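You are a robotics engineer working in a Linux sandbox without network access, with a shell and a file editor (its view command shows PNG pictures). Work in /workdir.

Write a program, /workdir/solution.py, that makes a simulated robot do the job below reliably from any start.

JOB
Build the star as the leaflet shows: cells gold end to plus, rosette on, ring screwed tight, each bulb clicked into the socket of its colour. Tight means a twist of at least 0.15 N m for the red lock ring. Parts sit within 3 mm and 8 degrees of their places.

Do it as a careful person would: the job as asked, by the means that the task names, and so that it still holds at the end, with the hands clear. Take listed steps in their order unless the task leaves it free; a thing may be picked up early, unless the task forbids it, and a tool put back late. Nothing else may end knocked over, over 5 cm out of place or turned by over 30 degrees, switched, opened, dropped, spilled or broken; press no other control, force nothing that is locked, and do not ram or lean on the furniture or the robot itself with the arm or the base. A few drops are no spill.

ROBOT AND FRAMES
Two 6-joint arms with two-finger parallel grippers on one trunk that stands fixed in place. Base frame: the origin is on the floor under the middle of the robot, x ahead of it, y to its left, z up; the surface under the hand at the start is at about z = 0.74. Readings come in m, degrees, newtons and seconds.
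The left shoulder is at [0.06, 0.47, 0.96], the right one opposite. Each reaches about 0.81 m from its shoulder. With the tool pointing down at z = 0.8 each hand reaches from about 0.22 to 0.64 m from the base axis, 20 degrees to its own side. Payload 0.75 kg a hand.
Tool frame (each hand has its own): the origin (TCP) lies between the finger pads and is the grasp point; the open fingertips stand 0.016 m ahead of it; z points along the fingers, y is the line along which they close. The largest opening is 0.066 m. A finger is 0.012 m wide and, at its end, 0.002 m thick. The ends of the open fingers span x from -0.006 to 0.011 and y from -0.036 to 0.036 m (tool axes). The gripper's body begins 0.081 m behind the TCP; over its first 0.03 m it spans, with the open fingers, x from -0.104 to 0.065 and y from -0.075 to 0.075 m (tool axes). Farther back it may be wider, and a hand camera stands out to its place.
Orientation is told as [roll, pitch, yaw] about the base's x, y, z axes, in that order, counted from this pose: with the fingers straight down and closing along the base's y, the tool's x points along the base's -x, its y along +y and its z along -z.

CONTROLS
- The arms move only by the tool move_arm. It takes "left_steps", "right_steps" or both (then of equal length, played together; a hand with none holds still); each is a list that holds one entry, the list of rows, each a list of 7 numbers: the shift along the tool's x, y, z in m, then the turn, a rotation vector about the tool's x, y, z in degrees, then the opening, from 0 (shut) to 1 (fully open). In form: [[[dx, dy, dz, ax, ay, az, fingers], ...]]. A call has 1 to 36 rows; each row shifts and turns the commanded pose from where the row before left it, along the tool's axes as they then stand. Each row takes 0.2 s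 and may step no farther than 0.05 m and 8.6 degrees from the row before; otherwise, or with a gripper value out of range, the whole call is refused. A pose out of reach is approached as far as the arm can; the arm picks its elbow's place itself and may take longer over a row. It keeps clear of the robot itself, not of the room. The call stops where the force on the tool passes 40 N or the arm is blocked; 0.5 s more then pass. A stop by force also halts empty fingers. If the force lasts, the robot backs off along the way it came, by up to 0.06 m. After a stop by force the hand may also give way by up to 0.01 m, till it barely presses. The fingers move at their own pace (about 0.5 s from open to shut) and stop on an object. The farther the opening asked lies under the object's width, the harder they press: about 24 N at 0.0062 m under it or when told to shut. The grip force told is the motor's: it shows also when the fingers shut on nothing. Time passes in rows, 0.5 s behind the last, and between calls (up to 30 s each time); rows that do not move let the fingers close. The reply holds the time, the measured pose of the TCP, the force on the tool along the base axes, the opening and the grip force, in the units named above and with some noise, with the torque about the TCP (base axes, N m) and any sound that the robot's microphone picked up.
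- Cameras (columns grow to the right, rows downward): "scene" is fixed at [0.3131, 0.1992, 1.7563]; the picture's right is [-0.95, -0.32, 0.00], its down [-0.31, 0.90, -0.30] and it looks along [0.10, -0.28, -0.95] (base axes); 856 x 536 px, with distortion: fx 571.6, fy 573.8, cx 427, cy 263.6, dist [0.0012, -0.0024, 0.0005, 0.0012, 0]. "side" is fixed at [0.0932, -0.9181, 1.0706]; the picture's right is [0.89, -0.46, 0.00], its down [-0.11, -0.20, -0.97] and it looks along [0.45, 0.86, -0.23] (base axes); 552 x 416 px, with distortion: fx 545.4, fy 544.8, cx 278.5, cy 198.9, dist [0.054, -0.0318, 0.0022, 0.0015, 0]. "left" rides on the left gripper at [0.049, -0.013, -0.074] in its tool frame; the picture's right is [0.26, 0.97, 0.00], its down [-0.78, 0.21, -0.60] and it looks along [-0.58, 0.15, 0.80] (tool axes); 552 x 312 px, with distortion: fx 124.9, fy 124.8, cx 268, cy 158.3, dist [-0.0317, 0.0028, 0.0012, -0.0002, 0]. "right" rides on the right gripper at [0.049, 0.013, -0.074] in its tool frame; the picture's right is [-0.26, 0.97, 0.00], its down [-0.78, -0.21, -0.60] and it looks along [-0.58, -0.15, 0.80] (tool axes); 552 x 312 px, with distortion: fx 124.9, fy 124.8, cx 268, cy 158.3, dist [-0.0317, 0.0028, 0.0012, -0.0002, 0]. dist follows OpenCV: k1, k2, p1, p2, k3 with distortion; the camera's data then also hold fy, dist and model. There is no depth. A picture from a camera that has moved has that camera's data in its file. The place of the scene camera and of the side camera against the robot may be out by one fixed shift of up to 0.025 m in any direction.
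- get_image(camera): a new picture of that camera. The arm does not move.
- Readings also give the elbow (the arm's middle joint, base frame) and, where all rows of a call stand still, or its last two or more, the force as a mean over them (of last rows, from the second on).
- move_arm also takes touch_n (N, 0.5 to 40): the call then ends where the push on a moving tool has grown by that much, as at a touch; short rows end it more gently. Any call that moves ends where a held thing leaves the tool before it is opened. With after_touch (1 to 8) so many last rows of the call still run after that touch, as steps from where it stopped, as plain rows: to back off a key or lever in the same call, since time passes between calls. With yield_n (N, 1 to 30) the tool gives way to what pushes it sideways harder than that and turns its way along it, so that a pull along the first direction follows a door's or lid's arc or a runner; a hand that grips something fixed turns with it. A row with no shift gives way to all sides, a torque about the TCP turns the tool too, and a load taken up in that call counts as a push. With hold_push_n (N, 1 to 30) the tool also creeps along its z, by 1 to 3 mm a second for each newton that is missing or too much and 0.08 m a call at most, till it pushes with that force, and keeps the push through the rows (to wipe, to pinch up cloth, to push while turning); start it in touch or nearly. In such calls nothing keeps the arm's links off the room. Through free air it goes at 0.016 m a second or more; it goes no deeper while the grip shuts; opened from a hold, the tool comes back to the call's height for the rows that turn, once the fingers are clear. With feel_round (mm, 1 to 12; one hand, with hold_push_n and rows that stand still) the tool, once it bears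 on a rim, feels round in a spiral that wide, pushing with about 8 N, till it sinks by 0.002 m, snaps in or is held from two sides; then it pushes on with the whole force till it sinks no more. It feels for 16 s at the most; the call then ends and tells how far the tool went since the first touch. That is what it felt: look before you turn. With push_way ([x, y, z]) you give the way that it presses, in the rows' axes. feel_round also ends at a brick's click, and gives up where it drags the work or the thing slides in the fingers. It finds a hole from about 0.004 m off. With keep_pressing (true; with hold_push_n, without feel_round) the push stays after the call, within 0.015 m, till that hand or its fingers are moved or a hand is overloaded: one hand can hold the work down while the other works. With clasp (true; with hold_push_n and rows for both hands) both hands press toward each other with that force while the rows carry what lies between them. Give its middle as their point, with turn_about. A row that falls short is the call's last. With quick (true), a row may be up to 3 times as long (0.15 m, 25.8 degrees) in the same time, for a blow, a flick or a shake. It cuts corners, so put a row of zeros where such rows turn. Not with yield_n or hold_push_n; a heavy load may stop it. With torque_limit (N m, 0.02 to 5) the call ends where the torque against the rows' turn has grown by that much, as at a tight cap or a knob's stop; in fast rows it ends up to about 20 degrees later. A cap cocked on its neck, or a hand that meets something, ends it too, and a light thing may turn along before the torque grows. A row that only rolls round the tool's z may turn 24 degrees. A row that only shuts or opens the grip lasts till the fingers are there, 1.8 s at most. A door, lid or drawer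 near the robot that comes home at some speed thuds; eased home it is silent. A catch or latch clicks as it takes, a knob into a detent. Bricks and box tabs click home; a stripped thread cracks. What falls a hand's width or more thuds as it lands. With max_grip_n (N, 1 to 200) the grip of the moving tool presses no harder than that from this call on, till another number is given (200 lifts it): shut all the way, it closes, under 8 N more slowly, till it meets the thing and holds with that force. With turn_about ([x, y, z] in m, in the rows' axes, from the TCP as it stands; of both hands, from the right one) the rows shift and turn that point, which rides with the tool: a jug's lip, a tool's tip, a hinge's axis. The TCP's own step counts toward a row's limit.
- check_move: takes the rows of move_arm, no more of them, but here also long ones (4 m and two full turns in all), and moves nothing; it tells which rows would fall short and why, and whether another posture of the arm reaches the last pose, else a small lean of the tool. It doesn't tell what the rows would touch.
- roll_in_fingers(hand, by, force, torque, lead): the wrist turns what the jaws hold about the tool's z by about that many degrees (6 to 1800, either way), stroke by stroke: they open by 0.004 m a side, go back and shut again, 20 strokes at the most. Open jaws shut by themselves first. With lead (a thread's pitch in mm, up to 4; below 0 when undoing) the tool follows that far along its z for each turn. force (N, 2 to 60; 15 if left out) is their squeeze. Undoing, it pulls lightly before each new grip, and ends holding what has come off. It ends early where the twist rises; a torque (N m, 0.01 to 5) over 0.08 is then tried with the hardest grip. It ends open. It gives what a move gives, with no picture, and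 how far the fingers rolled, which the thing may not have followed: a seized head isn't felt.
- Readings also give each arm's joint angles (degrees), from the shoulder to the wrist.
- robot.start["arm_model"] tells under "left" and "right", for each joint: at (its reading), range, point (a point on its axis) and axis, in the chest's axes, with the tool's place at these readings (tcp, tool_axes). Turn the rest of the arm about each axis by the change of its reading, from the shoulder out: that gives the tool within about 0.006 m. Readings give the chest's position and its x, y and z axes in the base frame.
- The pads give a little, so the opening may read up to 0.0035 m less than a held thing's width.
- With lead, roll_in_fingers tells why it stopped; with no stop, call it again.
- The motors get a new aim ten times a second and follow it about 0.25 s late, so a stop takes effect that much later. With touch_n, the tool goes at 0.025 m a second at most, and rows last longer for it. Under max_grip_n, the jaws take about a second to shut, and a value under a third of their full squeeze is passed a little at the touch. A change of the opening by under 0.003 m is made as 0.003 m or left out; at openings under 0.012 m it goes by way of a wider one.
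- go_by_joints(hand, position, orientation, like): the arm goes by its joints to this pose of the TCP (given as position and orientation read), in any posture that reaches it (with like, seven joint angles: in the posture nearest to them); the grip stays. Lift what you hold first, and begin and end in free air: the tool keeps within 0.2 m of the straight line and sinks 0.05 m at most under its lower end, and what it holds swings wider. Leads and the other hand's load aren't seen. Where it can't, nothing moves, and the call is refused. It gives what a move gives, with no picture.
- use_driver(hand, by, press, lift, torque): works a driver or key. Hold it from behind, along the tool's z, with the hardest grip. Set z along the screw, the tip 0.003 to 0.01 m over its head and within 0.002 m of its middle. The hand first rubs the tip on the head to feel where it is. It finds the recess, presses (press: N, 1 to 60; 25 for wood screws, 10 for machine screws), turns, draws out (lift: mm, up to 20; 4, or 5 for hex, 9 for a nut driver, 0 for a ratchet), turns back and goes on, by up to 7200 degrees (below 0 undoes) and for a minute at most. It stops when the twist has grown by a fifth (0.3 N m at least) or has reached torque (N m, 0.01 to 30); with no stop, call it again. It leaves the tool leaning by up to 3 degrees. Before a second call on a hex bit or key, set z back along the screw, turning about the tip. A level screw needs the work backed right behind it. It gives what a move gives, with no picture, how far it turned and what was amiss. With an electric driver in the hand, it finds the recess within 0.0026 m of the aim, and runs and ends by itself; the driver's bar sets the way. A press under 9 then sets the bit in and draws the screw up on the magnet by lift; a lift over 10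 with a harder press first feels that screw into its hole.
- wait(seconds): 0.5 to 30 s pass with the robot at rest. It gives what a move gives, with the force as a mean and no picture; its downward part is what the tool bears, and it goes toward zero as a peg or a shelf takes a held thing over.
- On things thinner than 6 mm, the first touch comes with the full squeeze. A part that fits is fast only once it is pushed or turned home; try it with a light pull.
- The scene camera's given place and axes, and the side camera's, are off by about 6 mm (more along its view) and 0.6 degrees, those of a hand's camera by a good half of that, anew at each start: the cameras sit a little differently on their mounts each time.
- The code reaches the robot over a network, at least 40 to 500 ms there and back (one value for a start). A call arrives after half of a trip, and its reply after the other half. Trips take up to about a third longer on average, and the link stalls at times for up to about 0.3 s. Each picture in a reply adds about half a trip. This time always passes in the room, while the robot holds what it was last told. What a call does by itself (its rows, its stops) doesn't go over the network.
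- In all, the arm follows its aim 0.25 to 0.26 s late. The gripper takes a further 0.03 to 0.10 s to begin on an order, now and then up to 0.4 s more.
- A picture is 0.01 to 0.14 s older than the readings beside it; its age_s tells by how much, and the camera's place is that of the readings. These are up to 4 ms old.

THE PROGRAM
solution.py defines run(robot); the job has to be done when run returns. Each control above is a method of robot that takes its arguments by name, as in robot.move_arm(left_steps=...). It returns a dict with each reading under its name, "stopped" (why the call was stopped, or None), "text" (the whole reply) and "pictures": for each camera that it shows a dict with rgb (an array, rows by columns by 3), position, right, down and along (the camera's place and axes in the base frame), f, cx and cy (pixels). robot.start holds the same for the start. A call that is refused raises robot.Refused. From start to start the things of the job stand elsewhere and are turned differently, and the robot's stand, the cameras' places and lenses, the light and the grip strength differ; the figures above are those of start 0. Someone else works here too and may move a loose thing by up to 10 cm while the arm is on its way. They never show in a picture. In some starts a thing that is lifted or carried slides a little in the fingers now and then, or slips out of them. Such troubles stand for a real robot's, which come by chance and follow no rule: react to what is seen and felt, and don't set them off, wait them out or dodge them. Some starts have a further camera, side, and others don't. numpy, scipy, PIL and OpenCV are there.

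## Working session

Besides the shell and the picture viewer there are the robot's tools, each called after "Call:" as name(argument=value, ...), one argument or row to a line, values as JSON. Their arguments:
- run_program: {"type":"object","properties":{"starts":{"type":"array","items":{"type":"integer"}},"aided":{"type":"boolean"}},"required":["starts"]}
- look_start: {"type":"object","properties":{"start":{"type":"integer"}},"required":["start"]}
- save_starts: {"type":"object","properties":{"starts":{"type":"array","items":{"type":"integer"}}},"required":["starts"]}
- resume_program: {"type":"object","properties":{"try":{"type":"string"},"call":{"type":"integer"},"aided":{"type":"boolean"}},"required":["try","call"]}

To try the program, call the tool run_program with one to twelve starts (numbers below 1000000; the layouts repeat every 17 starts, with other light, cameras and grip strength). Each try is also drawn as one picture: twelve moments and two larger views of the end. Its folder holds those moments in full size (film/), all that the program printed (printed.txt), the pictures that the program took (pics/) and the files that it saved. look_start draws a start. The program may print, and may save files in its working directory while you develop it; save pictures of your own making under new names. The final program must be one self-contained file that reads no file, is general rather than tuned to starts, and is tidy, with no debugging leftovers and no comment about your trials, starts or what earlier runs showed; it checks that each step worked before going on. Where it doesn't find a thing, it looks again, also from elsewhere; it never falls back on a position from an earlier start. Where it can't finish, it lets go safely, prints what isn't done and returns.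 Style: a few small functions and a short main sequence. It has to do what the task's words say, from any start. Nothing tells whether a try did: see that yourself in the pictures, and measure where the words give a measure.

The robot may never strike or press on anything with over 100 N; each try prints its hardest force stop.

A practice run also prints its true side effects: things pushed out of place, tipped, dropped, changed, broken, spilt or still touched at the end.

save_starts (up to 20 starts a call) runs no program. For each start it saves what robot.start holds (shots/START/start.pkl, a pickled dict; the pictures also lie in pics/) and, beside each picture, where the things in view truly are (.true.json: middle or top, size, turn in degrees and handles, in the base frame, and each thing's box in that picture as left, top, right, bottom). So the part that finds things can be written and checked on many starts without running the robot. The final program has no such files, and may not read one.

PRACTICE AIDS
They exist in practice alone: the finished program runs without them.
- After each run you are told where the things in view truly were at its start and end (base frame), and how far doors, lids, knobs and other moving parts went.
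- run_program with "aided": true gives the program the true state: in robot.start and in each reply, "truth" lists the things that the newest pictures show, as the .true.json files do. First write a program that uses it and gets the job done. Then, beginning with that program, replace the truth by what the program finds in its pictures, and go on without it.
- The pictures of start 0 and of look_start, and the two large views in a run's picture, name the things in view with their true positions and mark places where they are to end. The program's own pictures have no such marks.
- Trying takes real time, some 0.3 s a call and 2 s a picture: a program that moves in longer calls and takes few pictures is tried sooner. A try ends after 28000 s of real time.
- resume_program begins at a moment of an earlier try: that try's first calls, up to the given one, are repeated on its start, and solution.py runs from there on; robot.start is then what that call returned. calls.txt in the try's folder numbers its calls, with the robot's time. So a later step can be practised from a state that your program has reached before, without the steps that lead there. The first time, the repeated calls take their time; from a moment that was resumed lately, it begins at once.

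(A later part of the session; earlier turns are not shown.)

```bash
cd /workdir && ls && wc -l src/*.py
```

```text
cal0.pkl
cal0.py
dev.py
e1.py
e10.py
e11.py
e12.py
e13.py
e14.py
e15.py
e16.py
e17.py
e18.py
e19.py
e2.py
e20.py
e21.py
e3.py
e4.py
e5.py
e6.py
e7.py
e8.py
e9.py
ev.py
ev2.py
exhelp.py
exlog.py
exparm.py
exrun.py
fing.py
held.pkl
hv.py
kin.py
lay.py
lib0.py
mkres.py
mv.py
nv.py
pics
res.pkl
runs
sends.py
shots
simplan.py
solution.py
src
src_old1
src_old2
src_old3
src_old4
start0
t.py
v
vis0.py
  124 src/10_geometry.py
  176 src/20_vision.py
  181 src/30_shapes.py
  107 src/40_finding.py
  278 src/50_arm.py
  196 src/60_planning.py
  109 src/70_bench.py
  151 src/80_handling.py
  158 src/90_job.py
 1480 total
```

```bash
cd /workdir && cat src/10_geometry.py src/20_vision.py src/30_shapes.py
```

```text
"""Build the pepper-light star: cells, rosette, lock ring, white bulb, coloured bulbs.

The arms are first calibrated on pictures of the star frame. Every part is then
measured with a hand camera before it is gripped, in the fingers and in its seat.
Lengths are in metres, angles in degrees, poses are 4 x 4 matrices.
"""
from collections import namedtuple
from contextlib import suppress
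from copy import copy
from itertools import product

import cv2
import numpy as np
from numpy.linalg import inv, norm
from scipy.optimize import least_squares
from scipy.spatial.transform import Rotation

UP = np.array([0.0, 0.0, 1.0])
TABLE = 0.74


class Trouble(Exception):
    """A step did not work out."""


# ---------------------------------------------------------------- geometry

def shift(x=0.0, y=0.0, z=0.0):
    pose = np.eye(4)
    pose[:3, 3] = x, y, z
    return pose


def turn(axis, angle):
    i, j = {"x": (1, 2), "y": (2, 0), "z": (0, 1)}[axis]
    pose = np.eye(4)
    pose[i, i] = pose[j, j] = np.cos(np.radians(angle))
    pose[j, i] = np.sin(np.radians(angle))
    pose[i, j] = -pose[j, i]
    return pose


def from_step(step):
    """The pose of a shift followed by a rotation vector."""
    pose = shift(*step[:3])
    pose[:3, :3] = cv2.Rodrigues(np.radians(np.asarray(step[3:], float)))[0]
    return pose


def to_step(pose):
    return np.r_[pose[:3, 3], Rotation.from_matrix(pose[:3, :3]).as_rotvec(degrees=True)]


def apply(pose, points):
    return np.asarray(points) @ pose[:3, :3].T + pose[:3, 3]


def wrap(angle):
    return (angle + 180) % 360 - 180


def bearing(vector):
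    return np.degrees(np.arctan2(vector[1], vector[0]))


def polar(radius, angle, z=0.0):
    angle = np.radians(angle)
    return np.stack(np.broadcast_arrays(radius * np.cos(angle), radius * np.sin(angle), z), -1)


def angle_between(a, b):
    return np.degrees(np.arccos(np.clip(a @ b / norm(a) / norm(b), -1, 1)))


def gap(a, b):
    """The level distance between two poses."""
    return norm(a[:2, 3] - b[:2, 3])


def covers(corners, point):
    """Whether a point lies over or under a polygon."""
    return cv2.pointPolygonTest(corners[:, :2].astype(np.float32), point[:2].tolist(), False) > 0


def pointing(point, heading, tilt):
    """The tool at a point, its fingers tilted from straight down toward a heading."""
    return shift(*point) @ turn("z", heading) @ turn("y", 180 - tilt)


# -------------------------------------------------------------- kinematics

SHOULDER = {"left": np.array([0.06, 0.47, 0.96]), "right": np.array([0.06, -0.47, 0.96])}
UPPER_ARM, ELBOW_KINK, FOREARM, HAND = 0.30585, 11.227, 0.3, 0.1997
JOINT_LOW = np.array([-170, -95, 22, -168, -100, -168])
JOINT_HIGH = np.array([170, 69, 168, 168, 121, 168])


def forward(side, q):
    elbow = shift(*SHOULDER[side]) @ turn("z", q[0]) @ turn("y", q[1] + ELBOW_KINK) @ shift(z=UPPER_ARM)
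    wrist = elbow @ turn("y", q[2] - ELBOW_KINK) @ shift(z=FOREARM)
    return wrist @ turn("z", q[3]) @ turn("y", q[4]) @ turn("z", q[5]) @ shift(z=HAND)


def postures(side, pose):
    """The joint angles that give a tool pose, one set for each way the wrist can bend."""
    wrist = pose[:3, 3] - HAND * pose[:3, 2] - SHOULDER[side]
    span = norm(wrist)
    if not 0.05 < span < UPPER_ARM + FOREARM:
        return []
    bend = np.degrees(np.arccos((span**2 - UPPER_ARM**2 - FOREARM**2) / (2 * UPPER_ARM * FOREARM)))
    rise = np.degrees(np.arccos((span**2 + UPPER_ARM**2 - FOREARM**2) / (2 * UPPER_ARM * span)))
    arm = [bearing(wrist), angle_between(wrist, UP) - rise - ELBOW_KINK, bend + ELBOW_KINK]
    rest = (turn("z", arm[0]) @ turn("y", arm[1] + arm[2]))[:3, :3].T @ pose[:3, :3]
    roll, pitch, spin = bearing(rest[:, 2]), angle_between(rest[:, 2], UP), bearing(rest[2] * [-1, 1, 1])
    return [np.r_[arm, roll, pitch, spin], np.r_[arm, wrap(roll + 180), -pitch, wrap(spin + 180)]]


def jacobian(side, q, point):
    """The shift of a point in the tool's frame, and the tool's turn, for one degree of each joint."""
    here = forward(side, q)
    moved = [forward(side, q + 0.01 * unit) for unit in np.eye(6)]
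    return np.array([np.r_[apply(pose, point) - apply(here, point), to_step(pose @ inv(here))[3:]]
                     for pose in moved]).T / 0.01


# ------------------------------------------------------------------ vision

# Hue from, hue span, saturation from and to, and value from and to, with the star's board as white.
COLOURS = {
    "red": (338, 31, 0.45, 1, 0.25, 9),
    "orange": (10, 24, 0.66, 1, 0.4, 9),
    "yellow": (46, 22, 0.5, 1, 0.35, 9),
    "green": (105, 60, 0.45, 1, 0.3, 9),
    "blue": (205, 45, 0.4, 1, 0.2, 9),
    "white": (0, 360, 0, 0.17, 0.66, 9),
    "gold": (32, 15, 0.48, 1, 0.3, 9),
    "brass": (34, 24, 0.33, 1, 0.2, 9),
    "dark green": (70, 120, 0.15, 1, 0, 0.5),
    "black": (0, 360, 0, 0.36, 0, 0.36),
    "hole": (0, 360, 0, 1, 0, 9),
    "finger": (0, 360, 0, 1, 0, 0.36),
    "pine": (29, 12, 0.25, 0.52, 0.5, 9),
    "ground": (0, 70, 0.05, 0.7, 0.22, 0.85),
    "any": (0, 360, 0, 1, 0, 9),
}
Edge = namedtuple("Edge", "inside outside points tangents")
Fit = namedtuple("Fit", "pose weights count share")


def within(hsv, bounds):
    start, span, pale, vivid, dim, bright = np.moveaxis(np.asarray(bounds, np.float32), -1, 0)
    return (((hsv[..., 0] - start) % 360 <= span) & (hsv[..., 1] >= pale) & (hsv[..., 1] <= vivid)
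            & (hsv[..., 2] >= dim) & (hsv[..., 2] <= bright))


class View:
    """A picture, its colours balanced, with the camera's pose in the base frame."""

    def __init__(self, picture, pose, white):
        self.picture, self.pose = picture, pose
        self.rgb = (picture["rgb"] / white).astype(np.float32)

    def project(self, points):
        """The pixels of points; far off the picture for those that it does not show."""
        lens, local = self.picture, apply(inv(self.pose), points)
        depth = np.maximum(local[..., 2], 1e-3)
        x, y = local[..., 0] / depth, local[..., 1] / depth
        k1, k2, p1, p2, k3 = lens["dist"]
        r = np.minimum(x * x + y * y, 1.6 * (lens["cx"]**2 + lens["cy"]**2) / lens["f"]**2)
        gain = 1 + r * (k1 + r * (k2 + r * k3))
        u = x * gain + 2 * p1 * x * y + p2 * (r + 2 * x * x)
        v = y * gain + 2 * p2 * x * y + p1 * (r + 2 * y * y)
        pixels = np.stack([lens["f"] * u + lens["cx"], lens["fy"] * v + lens["cy"]], -1)
        return np.where(local[..., 2:] > 0.01, pixels, -1e4)

    def sample(self, pixels):
        pixels = np.clip(pixels, -1e4, 1e4).astype(np.float32)
        return cv2.remap(self.rgb, pixels[..., 0], pixels[..., 1], cv2.INTER_LINEAR)

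    def colours(self, points):
        """Hue, saturation and value at a two-dimensional array of points."""
        return cv2.cvtColor(self.sample(self.project(points)), cv2.COLOR_RGB2HSV)


def camera_pose(picture):
    pose = shift(*picture["position"])
    pose[:3, :3] = Rotation.from_matrix(np.c_[picture["right"], picture["down"], picture["along"]]).as_matrix()
    return pose


def find_edges(view, shape, pose, reach, by_colour=True):
    """Search across a shape's outline for the changes of colour that it should show, or for any change.

    Gives the outline's points that are in view, their normals in the picture, the pixels found and which were found.
    """
    edges = shape(apply(inv(pose), view.pose[:3, 3]))
    points, tangents = (np.concatenate([edge[k] for edge in edges]) for k in (2, 3))
    inside, outside = (np.array([[COLOURS[edge[k]]] for edge in edges for _ in edge.points]) for k in (0, 1))
    pixels = view.project(apply(pose, points))
    along = view.project(apply(pose, points + 1e-5 * tangents / norm(tangents, axis=1)[:, None])) - pixels
    normals = along[:, ::-1] * [-1, 1] / (norm(along, axis=1)[:, None] + 1e-12)
    steps = np.arange(-reach - 2, reach + 2.1, 0.5)
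    rgb = view.sample(pixels[:, None] + steps[:, None] * normals[:, None])
    hsv = cv2.cvtColor(rgb, cv2.COLOR_RGB2HSV)
    slope = np.pad(norm(rgb[:, 2:] - rgb[:, :-2], axis=2), ((0, 0), (1, 1)))
    own, other, middle = within(hsv, inside), within(hsv, outside), slope[:, 4:-4]
    hole = np.array([[edge.outside == "hole"] for edge in edges for _ in edge.points])
    beyond = np.where(hole, hsv[:, 8:, 2] < 0.8 * hsv[:, :-8, 2], other[:, 8:] & ~own[:, 8:])
    fitting = (own[:, :-8] | own[:, 1:-7]) & beyond & (middle > 0.045) if by_colour else middle > 0.02
    peak = (middle >= slope[:, 3:-5]) & (middle >= slope[:, 5:-3])
    score = fitting * peak * np.sqrt(middle) * np.exp(-(steps[4:-4] / reach)**2)
    near = score.argmax(1)[:, None] + np.arange(2, 7)
    weight = np.take_along_axis(slope, near, 1)
    weight = weight - 0.5 * weight.min(1, keepdims=True) + 1e-9
    offset = (weight * steps[near]).sum(1) / weight.sum(1)
    shown = np.all((pixels > 2) & (pixels < np.array(view.rgb.shape[1::-1]) - 3), 1)
    return points[shown], normals[shown], (pixels + offset[:, None] * normals)[shown], score.max(1)[shown] > 0


def fit(view, shape, guess, spread, reaches=(8, 5, 3, 2), by_colour=True):
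    """Move a shape onto its edges in a view; spread tells how far the guess may be off along its axes."""
    pose, probes = guess, np.diag([1e-5] * 3 + [1e-2] * 3)
    for reach in reaches:
        points, normals, pixels, hit = find_edges(view, shape, pose, reach, by_colour)

        def misses(trial):
            return ((view.project(apply(trial, points[hit])) - pixels[hit]) * normals[hit]).sum(1)

        for _ in range(4):
            miss = misses(pose)
            slopes = np.array([(misses(pose @ from_step(probe)) - miss) / probe.sum() for probe in probes]).T
            trust = 1 / (1 + (4 * miss / reach)**2) / (0.4 * reach)**2
            weights = slopes.T @ (slopes * trust[:, None])
            hold = 1 / np.square(spread)
            pull = slopes.T @ (trust * miss) + hold * to_step(inv(guess) @ pose)
            pose = pose @ from_step(-np.linalg.solve(weights + np.diag(hold), pull))
    count = int((np.abs(misses(pose)) < 0.9).sum())
    return Fit(pose, weights, count, count / max(20, len(points)))


def rim(inside, outside, radius, z, centre=(0, 0, 0), count=24):
    """A circle about the z axis seen from above; a negative radius makes it the edge of a hole."""
    angles = np.arange(count) * 360 / count
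    return Edge(inside, outside, polar(radius, angles, z) + centre, polar(1, angles + 90))


def flanks(inside, outside, profile, eye):
    """The two sides that an eye sees of a body of revolution, given as pairs of height and radius."""
    heights, radii = np.transpose(profile)
    ends = np.linspace(heights[0], heights[-1], int(np.ptp(heights) / 0.003) + 2)
    z = np.tile((ends[1:] + ends[:-1]) / 2, 2)
    radius, slope = np.interp(z, heights, radii), np.tile(np.diff(np.interp(ends, heights, radii)) / np.diff(ends), 2)
    cosine = (radius + slope * (eye[2] - z)) / (norm(eye[:2]) + 1e-9)
    angles = bearing(eye) + np.degrees(np.arccos(np.clip(cosine, -1, 1))) * np.repeat([1, -1], len(z) // 2)
    points, shown = polar(radius, angles, z), np.abs(cosine) < 1
    return Edge(inside, outside, points[shown], np.cross(polar(1, angles, -slope), points - eye)[shown])


def arc(inside, outside, z, radius, eye, way, end=False):
    """The part of a circle round a body that an eye sees; the inside colour lies that way along z."""
    far = end and (eye[2] - z) * way < 0
    angles = bearing(eye) + 180 * far + np.linspace(-1, 1, int(radius / 0.0015) + 2) * (45 if radius < 0.015 else 80)
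    return Edge(inside, outside, polar(radius, angles, z), polar(-way if far else way, angles + 90))


def unhidden(edge, profile, eye):
    """The part of an edge that a body of revolution does not hide from an eye."""
    way = eye - edge.points
    ray = edge.points + np.arange(0.001, 0.05, 0.002)[:, None, None] * way / norm(way, axis=1)[:, None]
    clear = (norm(ray[..., :2], axis=2) > np.interp(ray[..., 2], *np.transpose(profile), 0, 0) - 0.0004).all(0)
    return edge._replace(points=edge.points[clear], tangents=edge.tangents[clear])


MAP_CORNER, MAP_SIZE = np.array([0.17, -0.72]), np.array([0.66, 1.44])
TABLE_TINT = np.array([0.59, 0.45, 0.355])


def map_points(z, step):
    """A level grid over the table; rows go along x and columns along y."""
    x, y = (MAP_CORNER[k] + step * np.arange(round(MAP_SIZE[k] / step)) for k in (0, 1))
    return np.stack(np.broadcast_arrays(x[:, None], y, z), -1)


def white_of(picture, pose, cast):
    """The colour of white in a picture: its level from the table, its cast from the star's board if in view."""
    raw = View(picture, pose, 1.0)
    rgb = raw.sample(raw.project(map_points(TABLE, 0.005)[14:-14, 34:-34])).reshape(1, -1, 3)
    hsv = cv2.cvtColor(rgb, cv2.COLOR_RGB2HSV)
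    wood = within(hsv, (0, 45, 0.2, 0.7, 45, 255))
    if wood.sum() < 50:
        return 220 * (np.ones(3) if cast is None else cast)
    white = np.median(rgb[wood], 0) / TABLE_TINT
    if cast is not None:
        white = white[0] * cast
    board = within(cv2.cvtColor((rgb / white).astype(np.float32), cv2.COLOR_RGB2HSV), COLOURS["white"])
    board &= rgb.max(2) < 252
    if cast is None and board.sum() > 300:
        white = white[0] * np.median(rgb[board] / rgb[board][:, :1], 0)
    return white


# ------------------------------------------------------------------ shapes

BOARD, SOCKET_TOP, SHOULDER_TOP, POST_TOP, CHAMFER = 0.012, 0.028, 0.0365, 0.0626, 0.0015
SOCKET_ANGLE = {"orange": 18, "red": 90, "yellow": 162, "green": 234, "blue": 306}
SOCKETS = {colour: polar(0.113, angle) for colour, angle in SOCKET_ANGLE.items()}
STAR_CORNERS = polar(np.tile([0.1665, 0.0787], 5), 18 + 36 * np.arange(10), BOARD)
BULB_FOOT, BULB_COLLAR = -0.0328, -0.0223
GLASS = [(-0.011, 0.0084), (-0.0075, 0.0097), (-0.0035, 0.0114), (0.001, 0.0115), (0.0055, 0.0111),
         (0.01, 0.0096), (0.015, 0.008), (0.02, 0.0062), (0.0245, 0.0037), (0.027, 0.001)]


def star_shape(eye):
    """The frame has its origin on the table under the post, and its plus marks toward x."""
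    edges = []
    for k, (a, b) in enumerate(zip(STAR_CORNERS, np.roll(STAR_CORNERS, -1, 0))):
        parts = np.linspace(0.05, 0.8, 12) if k % 2 else np.linspace(0.2, 0.95, 12)
        edges.append(Edge("white", "ground", a + parts[:, None] * (b - a), np.tile(b - a, (12, 1))))
    for colour, centre in SOCKETS.items():
        edges += [rim(colour, "white", 0.01645, BOARD + 0.0011, centre),
                  rim(colour, "hole", -0.006, SOCKET_TOP - CHAMFER, centre, 12)]
    return edges + [flanks("dark green", "white", [(0.016, 0.0168), (0.032, 0.0168)], eye),
                    rim("dark green", "white", 0.0168, BOARD),
                    rim("white", "hole", -0.006, POST_TOP - CHAMFER, count=12)]


def socket_shape(colour):
    """One socket, in the star's frame; the white one is in the post, with the lock ring round it."""
    if colour == "white":
        return lambda eye: [rim("red", "any", 0.0202, POST_TOP, count=40), rim("red", "any", -0.0127, POST_TOP),
                            rim("white", "hole", -0.006, POST_TOP - CHAMFER, count=16)]

    def edges(eye):
        flange = unhidden(rim(colour, "any", 0.01645, 0.0141, count=30), [(BOARD, 0.0104), (SOCKET_TOP, 0.0104)],
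                          eye - SOCKETS[colour])
        return [edge._replace(points=edge.points + SOCKETS[colour]) for edge in (
            flange, rim(colour, "any", 0.0104, SOCKET_TOP), rim(colour, "hole", -0.006, SOCKET_TOP - CHAMFER, count=16))]
    return edges


FINGERTIP = 0.018
# Edges of a finger that its camera sees, in mm, with y counted from the tip's inner face.
FINGER_EDGES = np.array([[[-2.9, 0.4, 12.8], [-22.8, 5.6, -45.0]], [[3.0, 0.0, 17.0], [-2.6, 0.1, 14.6]],
                         [[16.4, 17.5, -22.9], [8.6, 3.3, 13.9]], [[13.5, 5.5, -46.3], [17.5, 6.0, -50.6]],
                         [[20.3, 7.3, -53.3], [16.9, 7.6, -55.2]], [[-18.1, 7.2, -59.6], [-18.1, 7.2, -66.4]]])


def finger_shape(opening):
    edges = []
    for side, (ends, count) in product((1, -1), zip(FINGER_EDGES, (14, 3, 12, 4, 3, 4))):
        a, b = (ends / 1000 + [0, opening / 2, 0]) * [1, side, 1]
        edges.append(Edge("finger", "any", np.linspace(a, b, count), np.tile(side * (b - a), (count, 1))))
    return lambda eye: edges


def revolve(profile, centre=(0, 0, 0), step=0.0014):
    """Points all over a body of revolution and its top."""
    corners = np.r_[profile, [[profile[-1][0], 0]]]
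    line = np.concatenate([np.linspace(a, b, int(norm(b - a) / step) + 2) for a, b in zip(corners, corners[1:])])
    return centre + np.concatenate([polar(radius, np.arange(0, 360, np.degrees(step / (radius + step))), z)
                                    for z, radius in line])


def block(xs, ys, zs, step):
    """Points all over the faces of a box."""
    points = np.stack(np.meshgrid(*[np.linspace(a, b, int((b - a) / step) + 2) for a, b in (xs, ys, zs)]), -1)
    points = points.reshape(-1, 3)
    return points[((points == points.min(0)) | (points == points.max(0))).any(1)]


def star_points():
    flat = block((-0.17, 0.17), (-0.17, 0.17), (BOARD, BOARD), 0.0014)
    board = flat[[covers(STAR_CORNERS, point) for point in flat]]
    clips = [block(sorted([0.016 * end, 0.03 * end]), (y - 0.01, y + 0.01), (0.029, 0.029), 0.0014)
             for end, y in product((1, -1), (0.04, -0.04))]
    return np.concatenate([board, *clips, revolve([(SHOULDER_TOP, 0.0168)]), revolve([(POST_TOP, 0.013)])]
                          + [revolve([(0.014, 0.0165), (0.014, 0.011), (SOCKET_TOP, 0.011)], centre)
                             for centre in SOCKETS.values()])


def finger_points():
    """The outside of the finger at +y, with y counted from its tip's inner face."""
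    points = []
    for back in np.r_[0:0.03:0.003, 0.03:0.1:0.007]:
        wide = min(back, 0.07)
        points.append(block((-0.002 - 0.33 * wide, 0.008 + 0.25 * wide), (0.09 * wide, 0.0025 + 0.39 * back),
                            (FINGERTIP - back,) * 2, 0.005 + back / 5))
    return np.unique(np.concatenate(points), axis=0)


STAR_POINTS, FINGER_POINTS = star_points(), finger_points()
# The rail, the hand camera, the block opposite it and the wrist.
HAND_POINTS = np.concatenate([block((-0.035, 0.035), (-0.075, 0.075), (-0.12, -0.081), 0.016),
                              block((0.035, 0.064), (-0.028, 0.028), (-0.1, -0.071), 0.014),
                              block((-0.104, -0.035), (-0.03, 0.03), (-0.14, -0.092), 0.016),
                              block((-0.045, 0.045), (-0.04, 0.04), (-0.23, -0.12), 0.022)])


class Thing:
    """Something on the table: its edges as a function of the eye, points on its surface and its pose.

    The fingers grip it across a width and stay above a floor; enough is the share of its edges that proves it.
    """

    def __init__(self, name, shape, points, enough, width=0.0, floor=0.0):
        self.name, self.shape, self.points, self.enough = name, shape, points, enough
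        self.width, self.floor, self.pose = width, floor, None

    def at(self, pose):
        """The same thing, imagined elsewhere."""
        other = copy(self)
        other.pose = pose
        return other


class Block(Thing):
    """A block of pine that is only in the way."""

    def __init__(self, name, length, breadth, height):
        self.corners = np.array([[1, 1, 2], [-1, 1, 2], [-1, -1, 2], [1, -1, 2]]) * [length, breadth, height] / 2
        edges = [Edge("pine", "any", np.linspace(a, b, 14)[1:-1], np.tile(b - a, (12, 1)))
                 for a, b in zip(self.corners, np.roll(self.corners, -1, 0))]
        super().__init__(name, lambda eye: edges, block(*self.corners[[2, 0]].T, 0.0014), 0.4)


class Part(Thing):
    """A body of revolution about z: bands of one colour each, as pairs of height and radius.

    Its rests are the poses, above the table's origin, in which it may be found, and it is laid down in
    the first. In the star's frame it belongs at its seat, and first meets the star that much higher, at its entry.
    """

    def __init__(self, name, bands, rests, seat, entry, push, width, floor, bore=0.0):
        self.bands, self.rests, self.seat, self.entry, self.push, self.bore = bands, rests, seat, entry, push, bore
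        self.profile, self.seated, self.socket = np.concatenate([profile for _, profile in bands]), False, None
        super().__init__(name, self.edges, revolve(self.profile), 0.45, width, floor)

    def edges(self, eye):
        (first, _), (last, _) = self.bands[0], self.bands[-1]
        edges = [flanks(colour, "any", profile, eye) for colour, profile in self.bands]
        edges += [arc(above, below, *profile[0], eye, 1)
                  for (below, _), (above, profile) in zip(self.bands, self.bands[1:])]
        edges += [arc(first, "any", *self.profile[0], eye, 1, True), arc(last, "any", *self.profile[-1], eye, -1, True)]
        if self.bore:
            edges.append(rim(last, "any", -self.bore, self.profile[-1, 0]))
        elif angle_between(eye, UP) < 25:
            edges = [edges[len(self.bands) - 1], rim(last, "any", *self.profile[self.profile[:, 1].argmax(), ::-1])]
        else:
            edges = [unhidden(edge, self.profile, eye) for edge in edges]
        if self.profile[0, 1] > 0.03:
            edges = [rim(first, "any", *self.profile[0, ::-1], count=60), edges[-1]]
        return edges


def lying(height, dip=0):
    return shift(z=TABLE + height) @ turn("y", 90 + dip)


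def make_cell(y):
    bands = [("black", [(-0.025, 0.007), (0.0085, 0.007)]), ("gold", [(0.0085, 0.007), (0.0245, 0.007)])]
    return Part("cell", bands, [lying(0.007)], shift(0, y, 0.024) @ turn("y", 90), 0.007, 16, 0.014, -0.0055)


def make_rosette():
    bands = [("gold", [(0.004, 0.061), (0.005, 0.0223), (0.013, 0.0223)])]
    return Part("rosette", bands, [shift(z=TABLE)], shift(z=SHOULDER_TOP), 0.025, 8, 0.0446, 0.005, 0.0127)


def make_ring():
    bands = [("red", [(0, 0.0202), (0.013, 0.0202)])]
    return Part("ring", bands, [shift(z=TABLE)], shift(z=SHOULDER_TOP + 0.013), 0.013, 8, 0.0404, 0.003, 0.0128)


def make_bulb(colour):
    bands = [("brass", [(BULB_FOOT, 0.0053), (-0.0308, 0.0058), (BULB_COLLAR, 0.0058)]),
             ("dark green", [(BULB_COLLAR, 0.0092), (GLASS[0][0], 0.0092)]), (colour, GLASS)]
    mouth = POST_TOP * UP if colour == "white" else SOCKETS[colour] + SOCKET_TOP * UP
    bulb = Part(f"{colour} bulb", bands, [lying(0.0115, -6), lying(0.0115, 5), shift(z=TABLE + 0.04)],
                shift(*mouth - BULB_COLLAR * UP), BULB_COLLAR - BULB_FOOT, 14, 0.023, -0.012)
    bulb.socket = Thing("socket", socket_shape(colour), None, 0.5)
    return bulb
```

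```bash
cd /workdir && cat src/40_finding.py src/50_arm.py
```

```text
# ----------------------------------------------------------------- finding

def is_lying(pose):
    return abs(pose[2, 2]) < 0.7


def slack(pose, level=0.008, height=0.0005, dip=0.2):
    """How far a thing at rest may be from a guess, along and about its own axes."""
    return (height, level, level, 10, dip, 0.01) if is_lying(pose) else (level, level, height, dip, dip, 4)


def measure(view, thing, guess, **doubts):
    """The pose of a thing that should be near a guess; None if the view does not show it there."""
    if guess is None:
        return None
    found = fit(view, thing.shape, guess, slack(guess, **doubts))
    return found.pose if found.share > thing.enough else None


def measure_closely(view, part, guess, spread):
    """The pose of a part in a close view, set on its sharpest edges whatever the light; None if it is not there."""
    rough = fit(view, part.shape, guess, spread, (12, 8, 5, 3, 2))
    starts = [rough.pose] + [guess @ shift(z=along) for along in (0, 0.005, -0.005)]
    fine = max((fit(view, part.shape, start, spread, (10, 6, 4, 3, 2, 2), by_colour=False) for start in starts),
               key=lambda found: found.count)
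    note('    close', part.name, round(rough.share, 2), round(fine.share, 2), mm(to_step(inv(guess) @ fine.pose)))  # dev
    return fine.pose if fine.share > 0.8 else rough.pose if rough.share > part.enough else None


def shows(view, part, pose):
    """Whether a view has the colour of a part's top band where a pose puts it."""
    colour, profile = part.bands[-1]
    return pose is not None and within(view.colours(apply(pose, revolve(profile)[None, ::5])), COLOURS[colour]).mean() > 0.3


def match_outline(view, colour, corners, yaws):
    """The level pose in which an outline best covers a patch of one colour."""
    step, half = 0.004, 46
    patch = within(view.colours(map_points(TABLE + corners[0, 2], step)), COLOURS[colour]).astype(np.float32)
    matches = []
    for yaw in yaws:
        pixels = np.round(apply(turn("z", yaw), corners)[:, 1::-1] / step + half).astype(np.int32)
        body = cv2.fillPoly(np.zeros((2 * half + 1,) * 2, np.float32), [pixels], 1)
        mask = 2.5 * body - 1.5 * cv2.dilate(body, np.ones((13, 13)))
        match = cv2.filter2D(patch, -1, mask, borderType=cv2.BORDER_CONSTANT) / body.sum()
        matches.append((match.max(), yaw, *MAP_CORNER + step * np.array(np.unravel_index(match.argmax(), match.shape))))
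    _, yaw, x, y = max(matches)
    return shift(x, y, TABLE) @ turn("z", yaw)


def guess_star(view):
    """Match the star's white outline, then turn it by the colours of the sockets."""
    outline = match_outline(view, "white", STAR_CORNERS, range(0, 72, 6))
    disc = polar(np.array([[0.008], [0.013]]), np.arange(0, 360, 30), BOARD)
    return max((outline @ turn("z", 72 * k) for k in range(5)),
               key=lambda pose: sum(within(view.colours(apply(pose, disc + centre)), COLOURS[colour]).sum()
                                    for colour, centre in SOCKETS.items()))


def stencils(part, pose, step):
    """For each colour of a part seen from above: where it should be, less where it should not, and its weight."""
    half = int((np.abs(part.profile).max() + 0.008) / step)
    x, y = np.mgrid[-half:half + 1, -half:half + 1] * step
    if is_lying(pose):
        along, across = x * pose[0, 2] + y * pose[1, 2], np.abs(x * pose[1, 2] - y * pose[0, 2])
        areas = [(colour, across < np.interp(along, *np.transpose(profile), 0, 0)) for colour, profile in part.bands]
    else:
        areas = [(part.bands[-1][0], (np.hypot(x, y) >= part.bore) & (np.hypot(x, y) < part.profile[:, 1].max()))]
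    body = np.any([area for _, area in areas], 0).astype(np.uint8)
    around = cv2.dilate(body, np.ones((7, 7))) > cv2.dilate(body, np.ones((3, 3)))
    for colour, area in areas:
        beside = around & (cv2.dilate(area.astype(np.uint8), np.ones((7, 7))) > 0)
        yield colour, (area / area.sum() - beside / beside.sum()).astype(np.float32), area.sum() / body.sum()


def spot(view, part, taken, holder, step=0.002):
    """Search the table for a part, leaving out some points and radii; a bulb can only stand in its holder."""
    guesses = []
    for rest in part.rests[-2:]:
        points = map_points(rest[2, 3] + part.profile[-1, 0] * bool(part.bore), step)
        hsv, free = view.colours(points), points[..., 0] < 0.8
        if part.socket and not is_lying(rest):
            free &= holder.pose is not None and np.all(np.abs(apply(inv(holder.pose), points)) < holder.corners[0] + UP, 2)
        for point, radius in taken:
            free &= norm(points[..., :2] - point[:2], axis=2) > radius
        masks = {colour: within(hsv, COLOURS[colour]).astype(np.float32) for colour, _ in part.bands}
        matches = []
        for yaw in range(0, 360, 15 if is_lying(rest) else 360):
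            pose = turn("z", yaw) @ rest
            match = free * np.prod([np.maximum(cv2.filter2D(masks[colour], -1, stencil), 0.03)**weight
                                    for colour, stencil, weight in stencils(part, pose, step)], 0)
            matches.append((match.max(), shift(*points.reshape(-1, 3)[match.argmax(), :2]) @ pose))
        guesses.append(max(matches, key=lambda entry: entry[0]))
    fits = [fit(view, part.shape, guess, slack(guess)) for score, guess in guesses if score > 0.4]
    best = max(fits, key=lambda found: found.share, default=None)
    return best.pose if best and best.share > 0.4 else None


def find(view, thing, **doubts):
    """The pose of the star or a block where it was last seen, else wherever the view shows it; None if it does not."""
    pose = measure(view, thing, thing.pose, **doubts)
    if pose is not None:
        return pose
    if isinstance(thing, Block):
        return measure(view, thing, match_outline(view, "pine", thing.corners, range(0, 180, 6)))
    return measure(view, thing, guess_star(view), **doubts)

# -------------------------------------------------------------------- arms

FULL_OPENING = 0.066
# The point of the tool that is brought to a part's axis, and how much wider than the part the fingers open.
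PINCH, PLAY = np.array([0.003, 0, 0.008]), 0.012
TRAVEL_HEIGHT = 0.865
# How far each joint rests from its aim after turning backward (row 0) or forward (row 1),
# and how much farther for each metre by which the hand's weight acts on it.
LAGS = np.array([[0.17, 0.38, 0.23, 0.06, 0.24, 0.15], [-0.15, -0.37, -0.3, -0.18, -0.23, -0.14]])
SAGS = np.array([[0, 4.4, 1.9, 0, 2.7, 0], [0, 1.2, 1.2, 0, 2.4, 0]])
# The stiffness of each joint, in N m for a degree.
STIFFNESS = np.array([0.75, 4.6, 4.0, 0.17, 0.65, 0.17])
# Points of the gripper that may hang lowest.
HAND_CORNERS = np.array([[0, 0, FINGERTIP], [0.065, 0, -0.081], [-0.104, 0, -0.094], [0, 0.075, -0.081],
                         [0, -0.075, -0.081]])


def between(a, b, part):
    step = to_step(inv(a) @ b)
    return a @ from_step(part * step)


def row_count(a, b, stride, swing=6.0):
    step = to_step(inv(a) @ b)
    return int(max(norm(step[:3]) / stride, norm(step[3:]) / swing)) + 1


class Arm:
    """One arm: its calibration, its camera and moves that make up for the friction in its joints.

    Joint angles here are true ones, the readings plus the calibrated offsets.
    """

    def __init__(self, robot, side):
        self.robot, self.side, self.reply = robot, side, robot.start
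        self.offsets, self.mount_error, self.cast = np.zeros(6), np.zeros(6), None
        self.command = self.read_pose()
        self.mount = inv(self.command) @ camera_pose(robot.start["pictures"][side])
        self.read_q = self.aim = self.read_joints(self.command)
        self.opening, self.load, self.held, self.width, self.snapped = FULL_OPENING, None, None, FULL_OPENING, False

    def reading(self, name):
        return self.reply[f"{self.side}_{name}"]

    def read_pose(self):
        roll, pitch, yaw = self.reading("orientation")
        return (shift(*self.reading("position")) @ turn("z", yaw) @ turn("y", pitch) @ turn("x", roll)
                @ turn("y", 180))

    def read_joints(self, pose, doubt=0.04):
        """The joint readings, made finer by the tool pose read with them."""
        q = np.delete(self.reading("joint angles"), 2) * ([-1, 1, 1, -1, 1, -1] if self.side == "left" else 1)
        scale = np.repeat([1e-4, 0.05], 3)
        for _ in range(1 if doubt < 0.1 else 2):
            here = forward(self.side, q)
            miss = np.r_[pose[:3, 3] - here[:3, 3], to_step(pose @ inv(here))[3:]] / scale
            slopes = jacobian(self.side, q, np.zeros(3)) / scale[:, None]
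            q = q + np.linalg.solve(slopes.T @ slopes + np.eye(6) / doubt**2, slopes.T @ miss)
        return q

    @property
    def q(self):
        return self.read_q + self.offsets

    @property
    def pose(self):
        return forward(self.side, self.q)

    def camera(self, tool):
        return tool @ self.mount @ from_step(self.mount_error)

    def look(self):
        picture = self.robot.get_image(camera=self.side)["pictures"][self.side]
        self.read_q = self.read_joints(camera_pose(picture) @ inv(self.mount), 0.5)
        pose = self.camera(self.pose)
        return View(picture, pose, white_of(picture, pose, self.cast))

    def find_mount(self):
        """Tell from the outline of the fingers how the camera truly sits on the hand."""
        view = self.look()
        view.pose = self.mount
        found = fit(view, finger_shape(self.reading("opening")), np.eye(4), (0.003, 0.003, 0.004, 0.3, 0.3, 0.3),
                    (16, 10, 6, 4, 2))
        self.mount_error = to_step(inv(self.mount) @ inv(found.pose) @ self.mount)
        return found.count > 45

    def solve(self, pose, near=None):
        """Joint angles for a pose with the wrist well bent, or the nearest to given ones; None if out of reach."""
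        options = [q for q in postures(self.side, pose)
                   if np.all((q - self.offsets > JOINT_LOW - (near is not None) * 4)
                             & (q - self.offsets < JOINT_HIGH + (near is not None) * 4))]
        if near is not None:
            return min(options, key=lambda q: np.abs(q - near).sum(), default=None)
        return next((q for q in options if q[4] > 12), None)

    def take(self, reply):
        self.reply, self.snapped = reply, self.snapped or "snap" in reply["text"]
        self.read_q = self.read_joints(self.read_pose())
        if "commanded pose is now" in (reply["stopped"] or ""):
            self.command, self.aim = self.read_pose(), self.read_q

    def send(self, aims, **options):
        """Play a list of motor aims as rows; tells whether they ran to their end."""
        rows = []
        for aim in aims:
            start, end = self.command, forward(self.side, aim)
            count = row_count(start, end, 0.048, 8.4)
            step = to_step(inv(start) @ between(start, end, 1 / count))
            for k in range(1, count + 1):
                pose = between(start, end, k / count)
                rows.append([*to_step(inv(self.command) @ pose).tolist(), self.opening / FULL_OPENING])
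                self.command = pose
            self.aim = aim
        for first in range(0, len(rows), 36):
            self.take(self.robot.move_arm(**{f"{self.side}_steps": [rows[first:first + 36]]}, **options))
            if self.reply["stopped"]:
                return False
        return True

    def aims_for(self, path):
        """Motor aims for a path: each joint aims ahead by its lag; one that stays aims between its lags."""
        aims, last, ways = [], self.q, np.full(6, 0.5)
        for q in path:
            turning = np.abs(q - last) > 0.02
            ways, last = np.where(turning, q > last, ways), np.where(turning, q, last)
            back, ahead = LAGS - SAGS * np.degrees(jacobian(self.side, q, [0, 0, -0.12])[2])
            aims.append(last - self.offsets - back - ways * (ahead - back))
        return aims

    def path_through(self, poses):
        path = [self.q]
        for pose in poses:
            path.append(self.solve(pose, path[-1]))
            if path[-1] is None:
                raise Trouble(f"the {self.side} hand cannot reach a pose")
        return path[1:]

    def check_move(self):
        if self.reply["stopped"]:
            raise Trouble(f"the {self.side} hand was {self.reply['stopped']}")

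    def follow(self, path):
        aims = self.aims_for(path)
        self.send(aims + aims[-1:])
        self.check_move()

    def line(self, goal):
        """Go straight to a pose."""
        count = row_count(self.pose, goal, 0.01)
        self.follow(self.path_through([between(self.pose, goal, k / count) for k in range(1, count + 1)]))

    def hop(self, goal):
        """Go to a pose close by, given as an absolute one, since the small errors of rows add up."""
        aim, = self.aims_for(self.path_through([goal]))
        command = forward(self.side, aim)
        angles = Rotation.from_matrix((command @ turn("y", 180))[:3, :3]).as_euler("xyz", degrees=True)
        try:
            reply = self.robot.go_by_joints(hand=self.side, position=command[:3, 3].tolist(),
                                            orientation=angles.tolist(), like=self.reading("joint angles"))
            self.command, self.aim = command, aim
            self.take(reply)
        except self.robot.Refused:
            self.send([aim] * 2)
        self.check_move()

    def descend(self, goal, heights, way=UP):
        for height in heights:
            self.hop(shift(*height * way) @ goal)

    def give(self, force):
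        """How far the soft joints yield when the tool bears straight down with a force."""
        return -force * np.degrees(jacobian(self.side, self.q, PINCH)[2]) / STIFFNESS

    def bear(self, force):
        """Press straight down on what the tool has met, without leaning on it sideways."""
        self.follow([self.q + self.give(force * part) for part in np.linspace(0.1, 1, 7)])

    def feel_round(self):
        """Press lightly and search in a spiral for the hole."""
        way = jacobian(self.side, self.q, PINCH)[:3] @ self.give(1) @ self.command[:3, :3]
        self.send([self.aim] * 3, hold_push_n=8, push_way=(way / norm(way)).tolist(), feel_round=4)
        self.hop(self.pose)

    def raised(self, q):
        """The same tool attitude with the gripper and its load at the height for travel, or as near as it gets."""
        pose = forward(self.side, q)
        corners = np.r_[HAND_CORNERS, apply(self.held, self.load.points[::50])] if self.load else HAND_CORNERS
        rise = max(0.0, TRAVEL_HEIGHT - apply(pose, corners)[:, 2].min())
        inward = (SHOULDER[self.side] - pose[:3, 3]) * [1, 1, 0]
        for draw in np.arange(0, 0.2, 0.02):
            higher = self.solve(shift(*(rise * UP + draw * inward)) @ pose, q)
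            if higher is not None:
                return higher
        return q

    def sweep(self, a, b, stride=0.035):
        count = max(row_count(forward(self.side, a), forward(self.side, b), stride), int(np.abs(b - a).max() / 7) + 1)
        return [a + (b - a) * k / count for k in range(1, count + 1)]

    def travel(self, goal):
        """Rise, swing over and come down to a pose."""
        end = self.solve(goal)
        if end is None:
            raise Trouble(f"the {self.side} hand cannot reach a pose")
        up, over = self.raised(self.q), self.raised(end)
        self.follow(self.sweep(self.q, up) + [self.raised(q) for q in self.sweep(up, over)] + self.sweep(over, end, 0.025))

    def roll(self, angles, **options):
        """Turn the last joint alone by these steps; tells whether they ran to their end."""
        rows = [[0, 0, 0, 0, 0, angle, self.opening / FULL_OPENING] for angle in angles]
        self.command, self.aim = self.command @ turn("z", sum(angles)), self.aim + [0, 0, 0, 0, 0, sum(angles)]
        self.take(self.robot.move_arm(**{f"{self.side}_steps": [rows]}, **options))
        return not self.reply["stopped"]

    def twist(self):
        """The torque that resists a clockwise roll."""
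        return -self.read_pose()[:3, 2] @ self.reading("ft_torque")

    def fingers(self, opening):
        self.opening = min(opening, FULL_OPENING)
        self.send([self.aim])
        return self.reading("opening")

    def grips(self):
        """Whether the shut fingers stand as wide apart as what they should hold."""
        return self.opening == 0 and -0.005 < self.reading("opening") - self.width < 0.001

    def park(self):
        sign = np.sign(SHOULDER[self.side][1])
        rest = pointing([0.25, 0.6 * sign, 1.0], 35 * sign, 0)
        if gap(self.pose, rest) > 0.03:
            self.travel(rest)


# ------------------------------------------------------------- calibration

Sighting = namedtuple("Sighting", "arm session read_q seen root")


def sight_star(arm, session, guess):
    """Measure the star in the hand camera's frame; None if it cannot be made out."""
    view = arm.look()
    loose = (0.02, 0.02, 0.015, 5, 5, 6)
    found = fit(view, star_shape, guess, loose, (10, 7, 4, 3, 2))
    if found.count < 150:
        other = fit(view, star_shape, guess_star(view), loose, (10, 7, 7, 4, 3, 2))
        found = max(found, other, key=lambda entry: entry.count)
    if found.count < 100:
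        return None
    if arm.cast is None:
        white = white_of(view.picture, view.pose, None)
        arm.cast = white / white[0]
    covariance = inv(found.weights + np.diag(1 / np.square(loose))) + np.diag(np.repeat([0.0005, 0.1], 3)**2)
    return Sighting(arm, session, arm.read_q, inv(view.pose) @ found.pose, np.linalg.cholesky(inv(covariance)).T)


def calibrate(arms, sightings, stars):
    """Fit joint offsets and camera mounts so that all sightings of a session agree; gives the stars' poses."""
    spread = np.r_[np.tile([2, 0.5, 0.5, 4, 2, 4, 0.0005, 0.0005, 0.0007, 0.2, 0.2, 0.2], 2), 0.002,
                   np.tile([0.1, 0.1, 30], len(stars))]
    mounts = [arm.mount_error for arm in arms]

    def unpack(values):
        values = values * spread
        for k, arm in enumerate(arms):
            arm.offsets, arm.mount_error = values[12 * k:12 * k + 6], mounts[k] + values[12 * k + 6:12 * k + 12]
        return [shift(star[0, 3] + x, star[1, 3] + y, TABLE + values[24]) @ turn("z", bearing(star[:, 0]) + yaw)
                for star, (x, y, yaw) in zip(stars, values[25:].reshape(-1, 3))]

    def misses(values):
        poses = unpack(values)
        return np.concatenate([values] + [
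            root @ to_step(inv(arm.camera(forward(arm.side, q + arm.offsets)) @ seen) @ poses[session])
            for arm, session, q, seen, root in sightings])

    rough = least_squares(misses, np.zeros(len(spread)), max_nfev=6)
    return unpack(least_squares(misses, rough.x, loss="soft_l1", f_scale=2, max_nfev=10).x)
```

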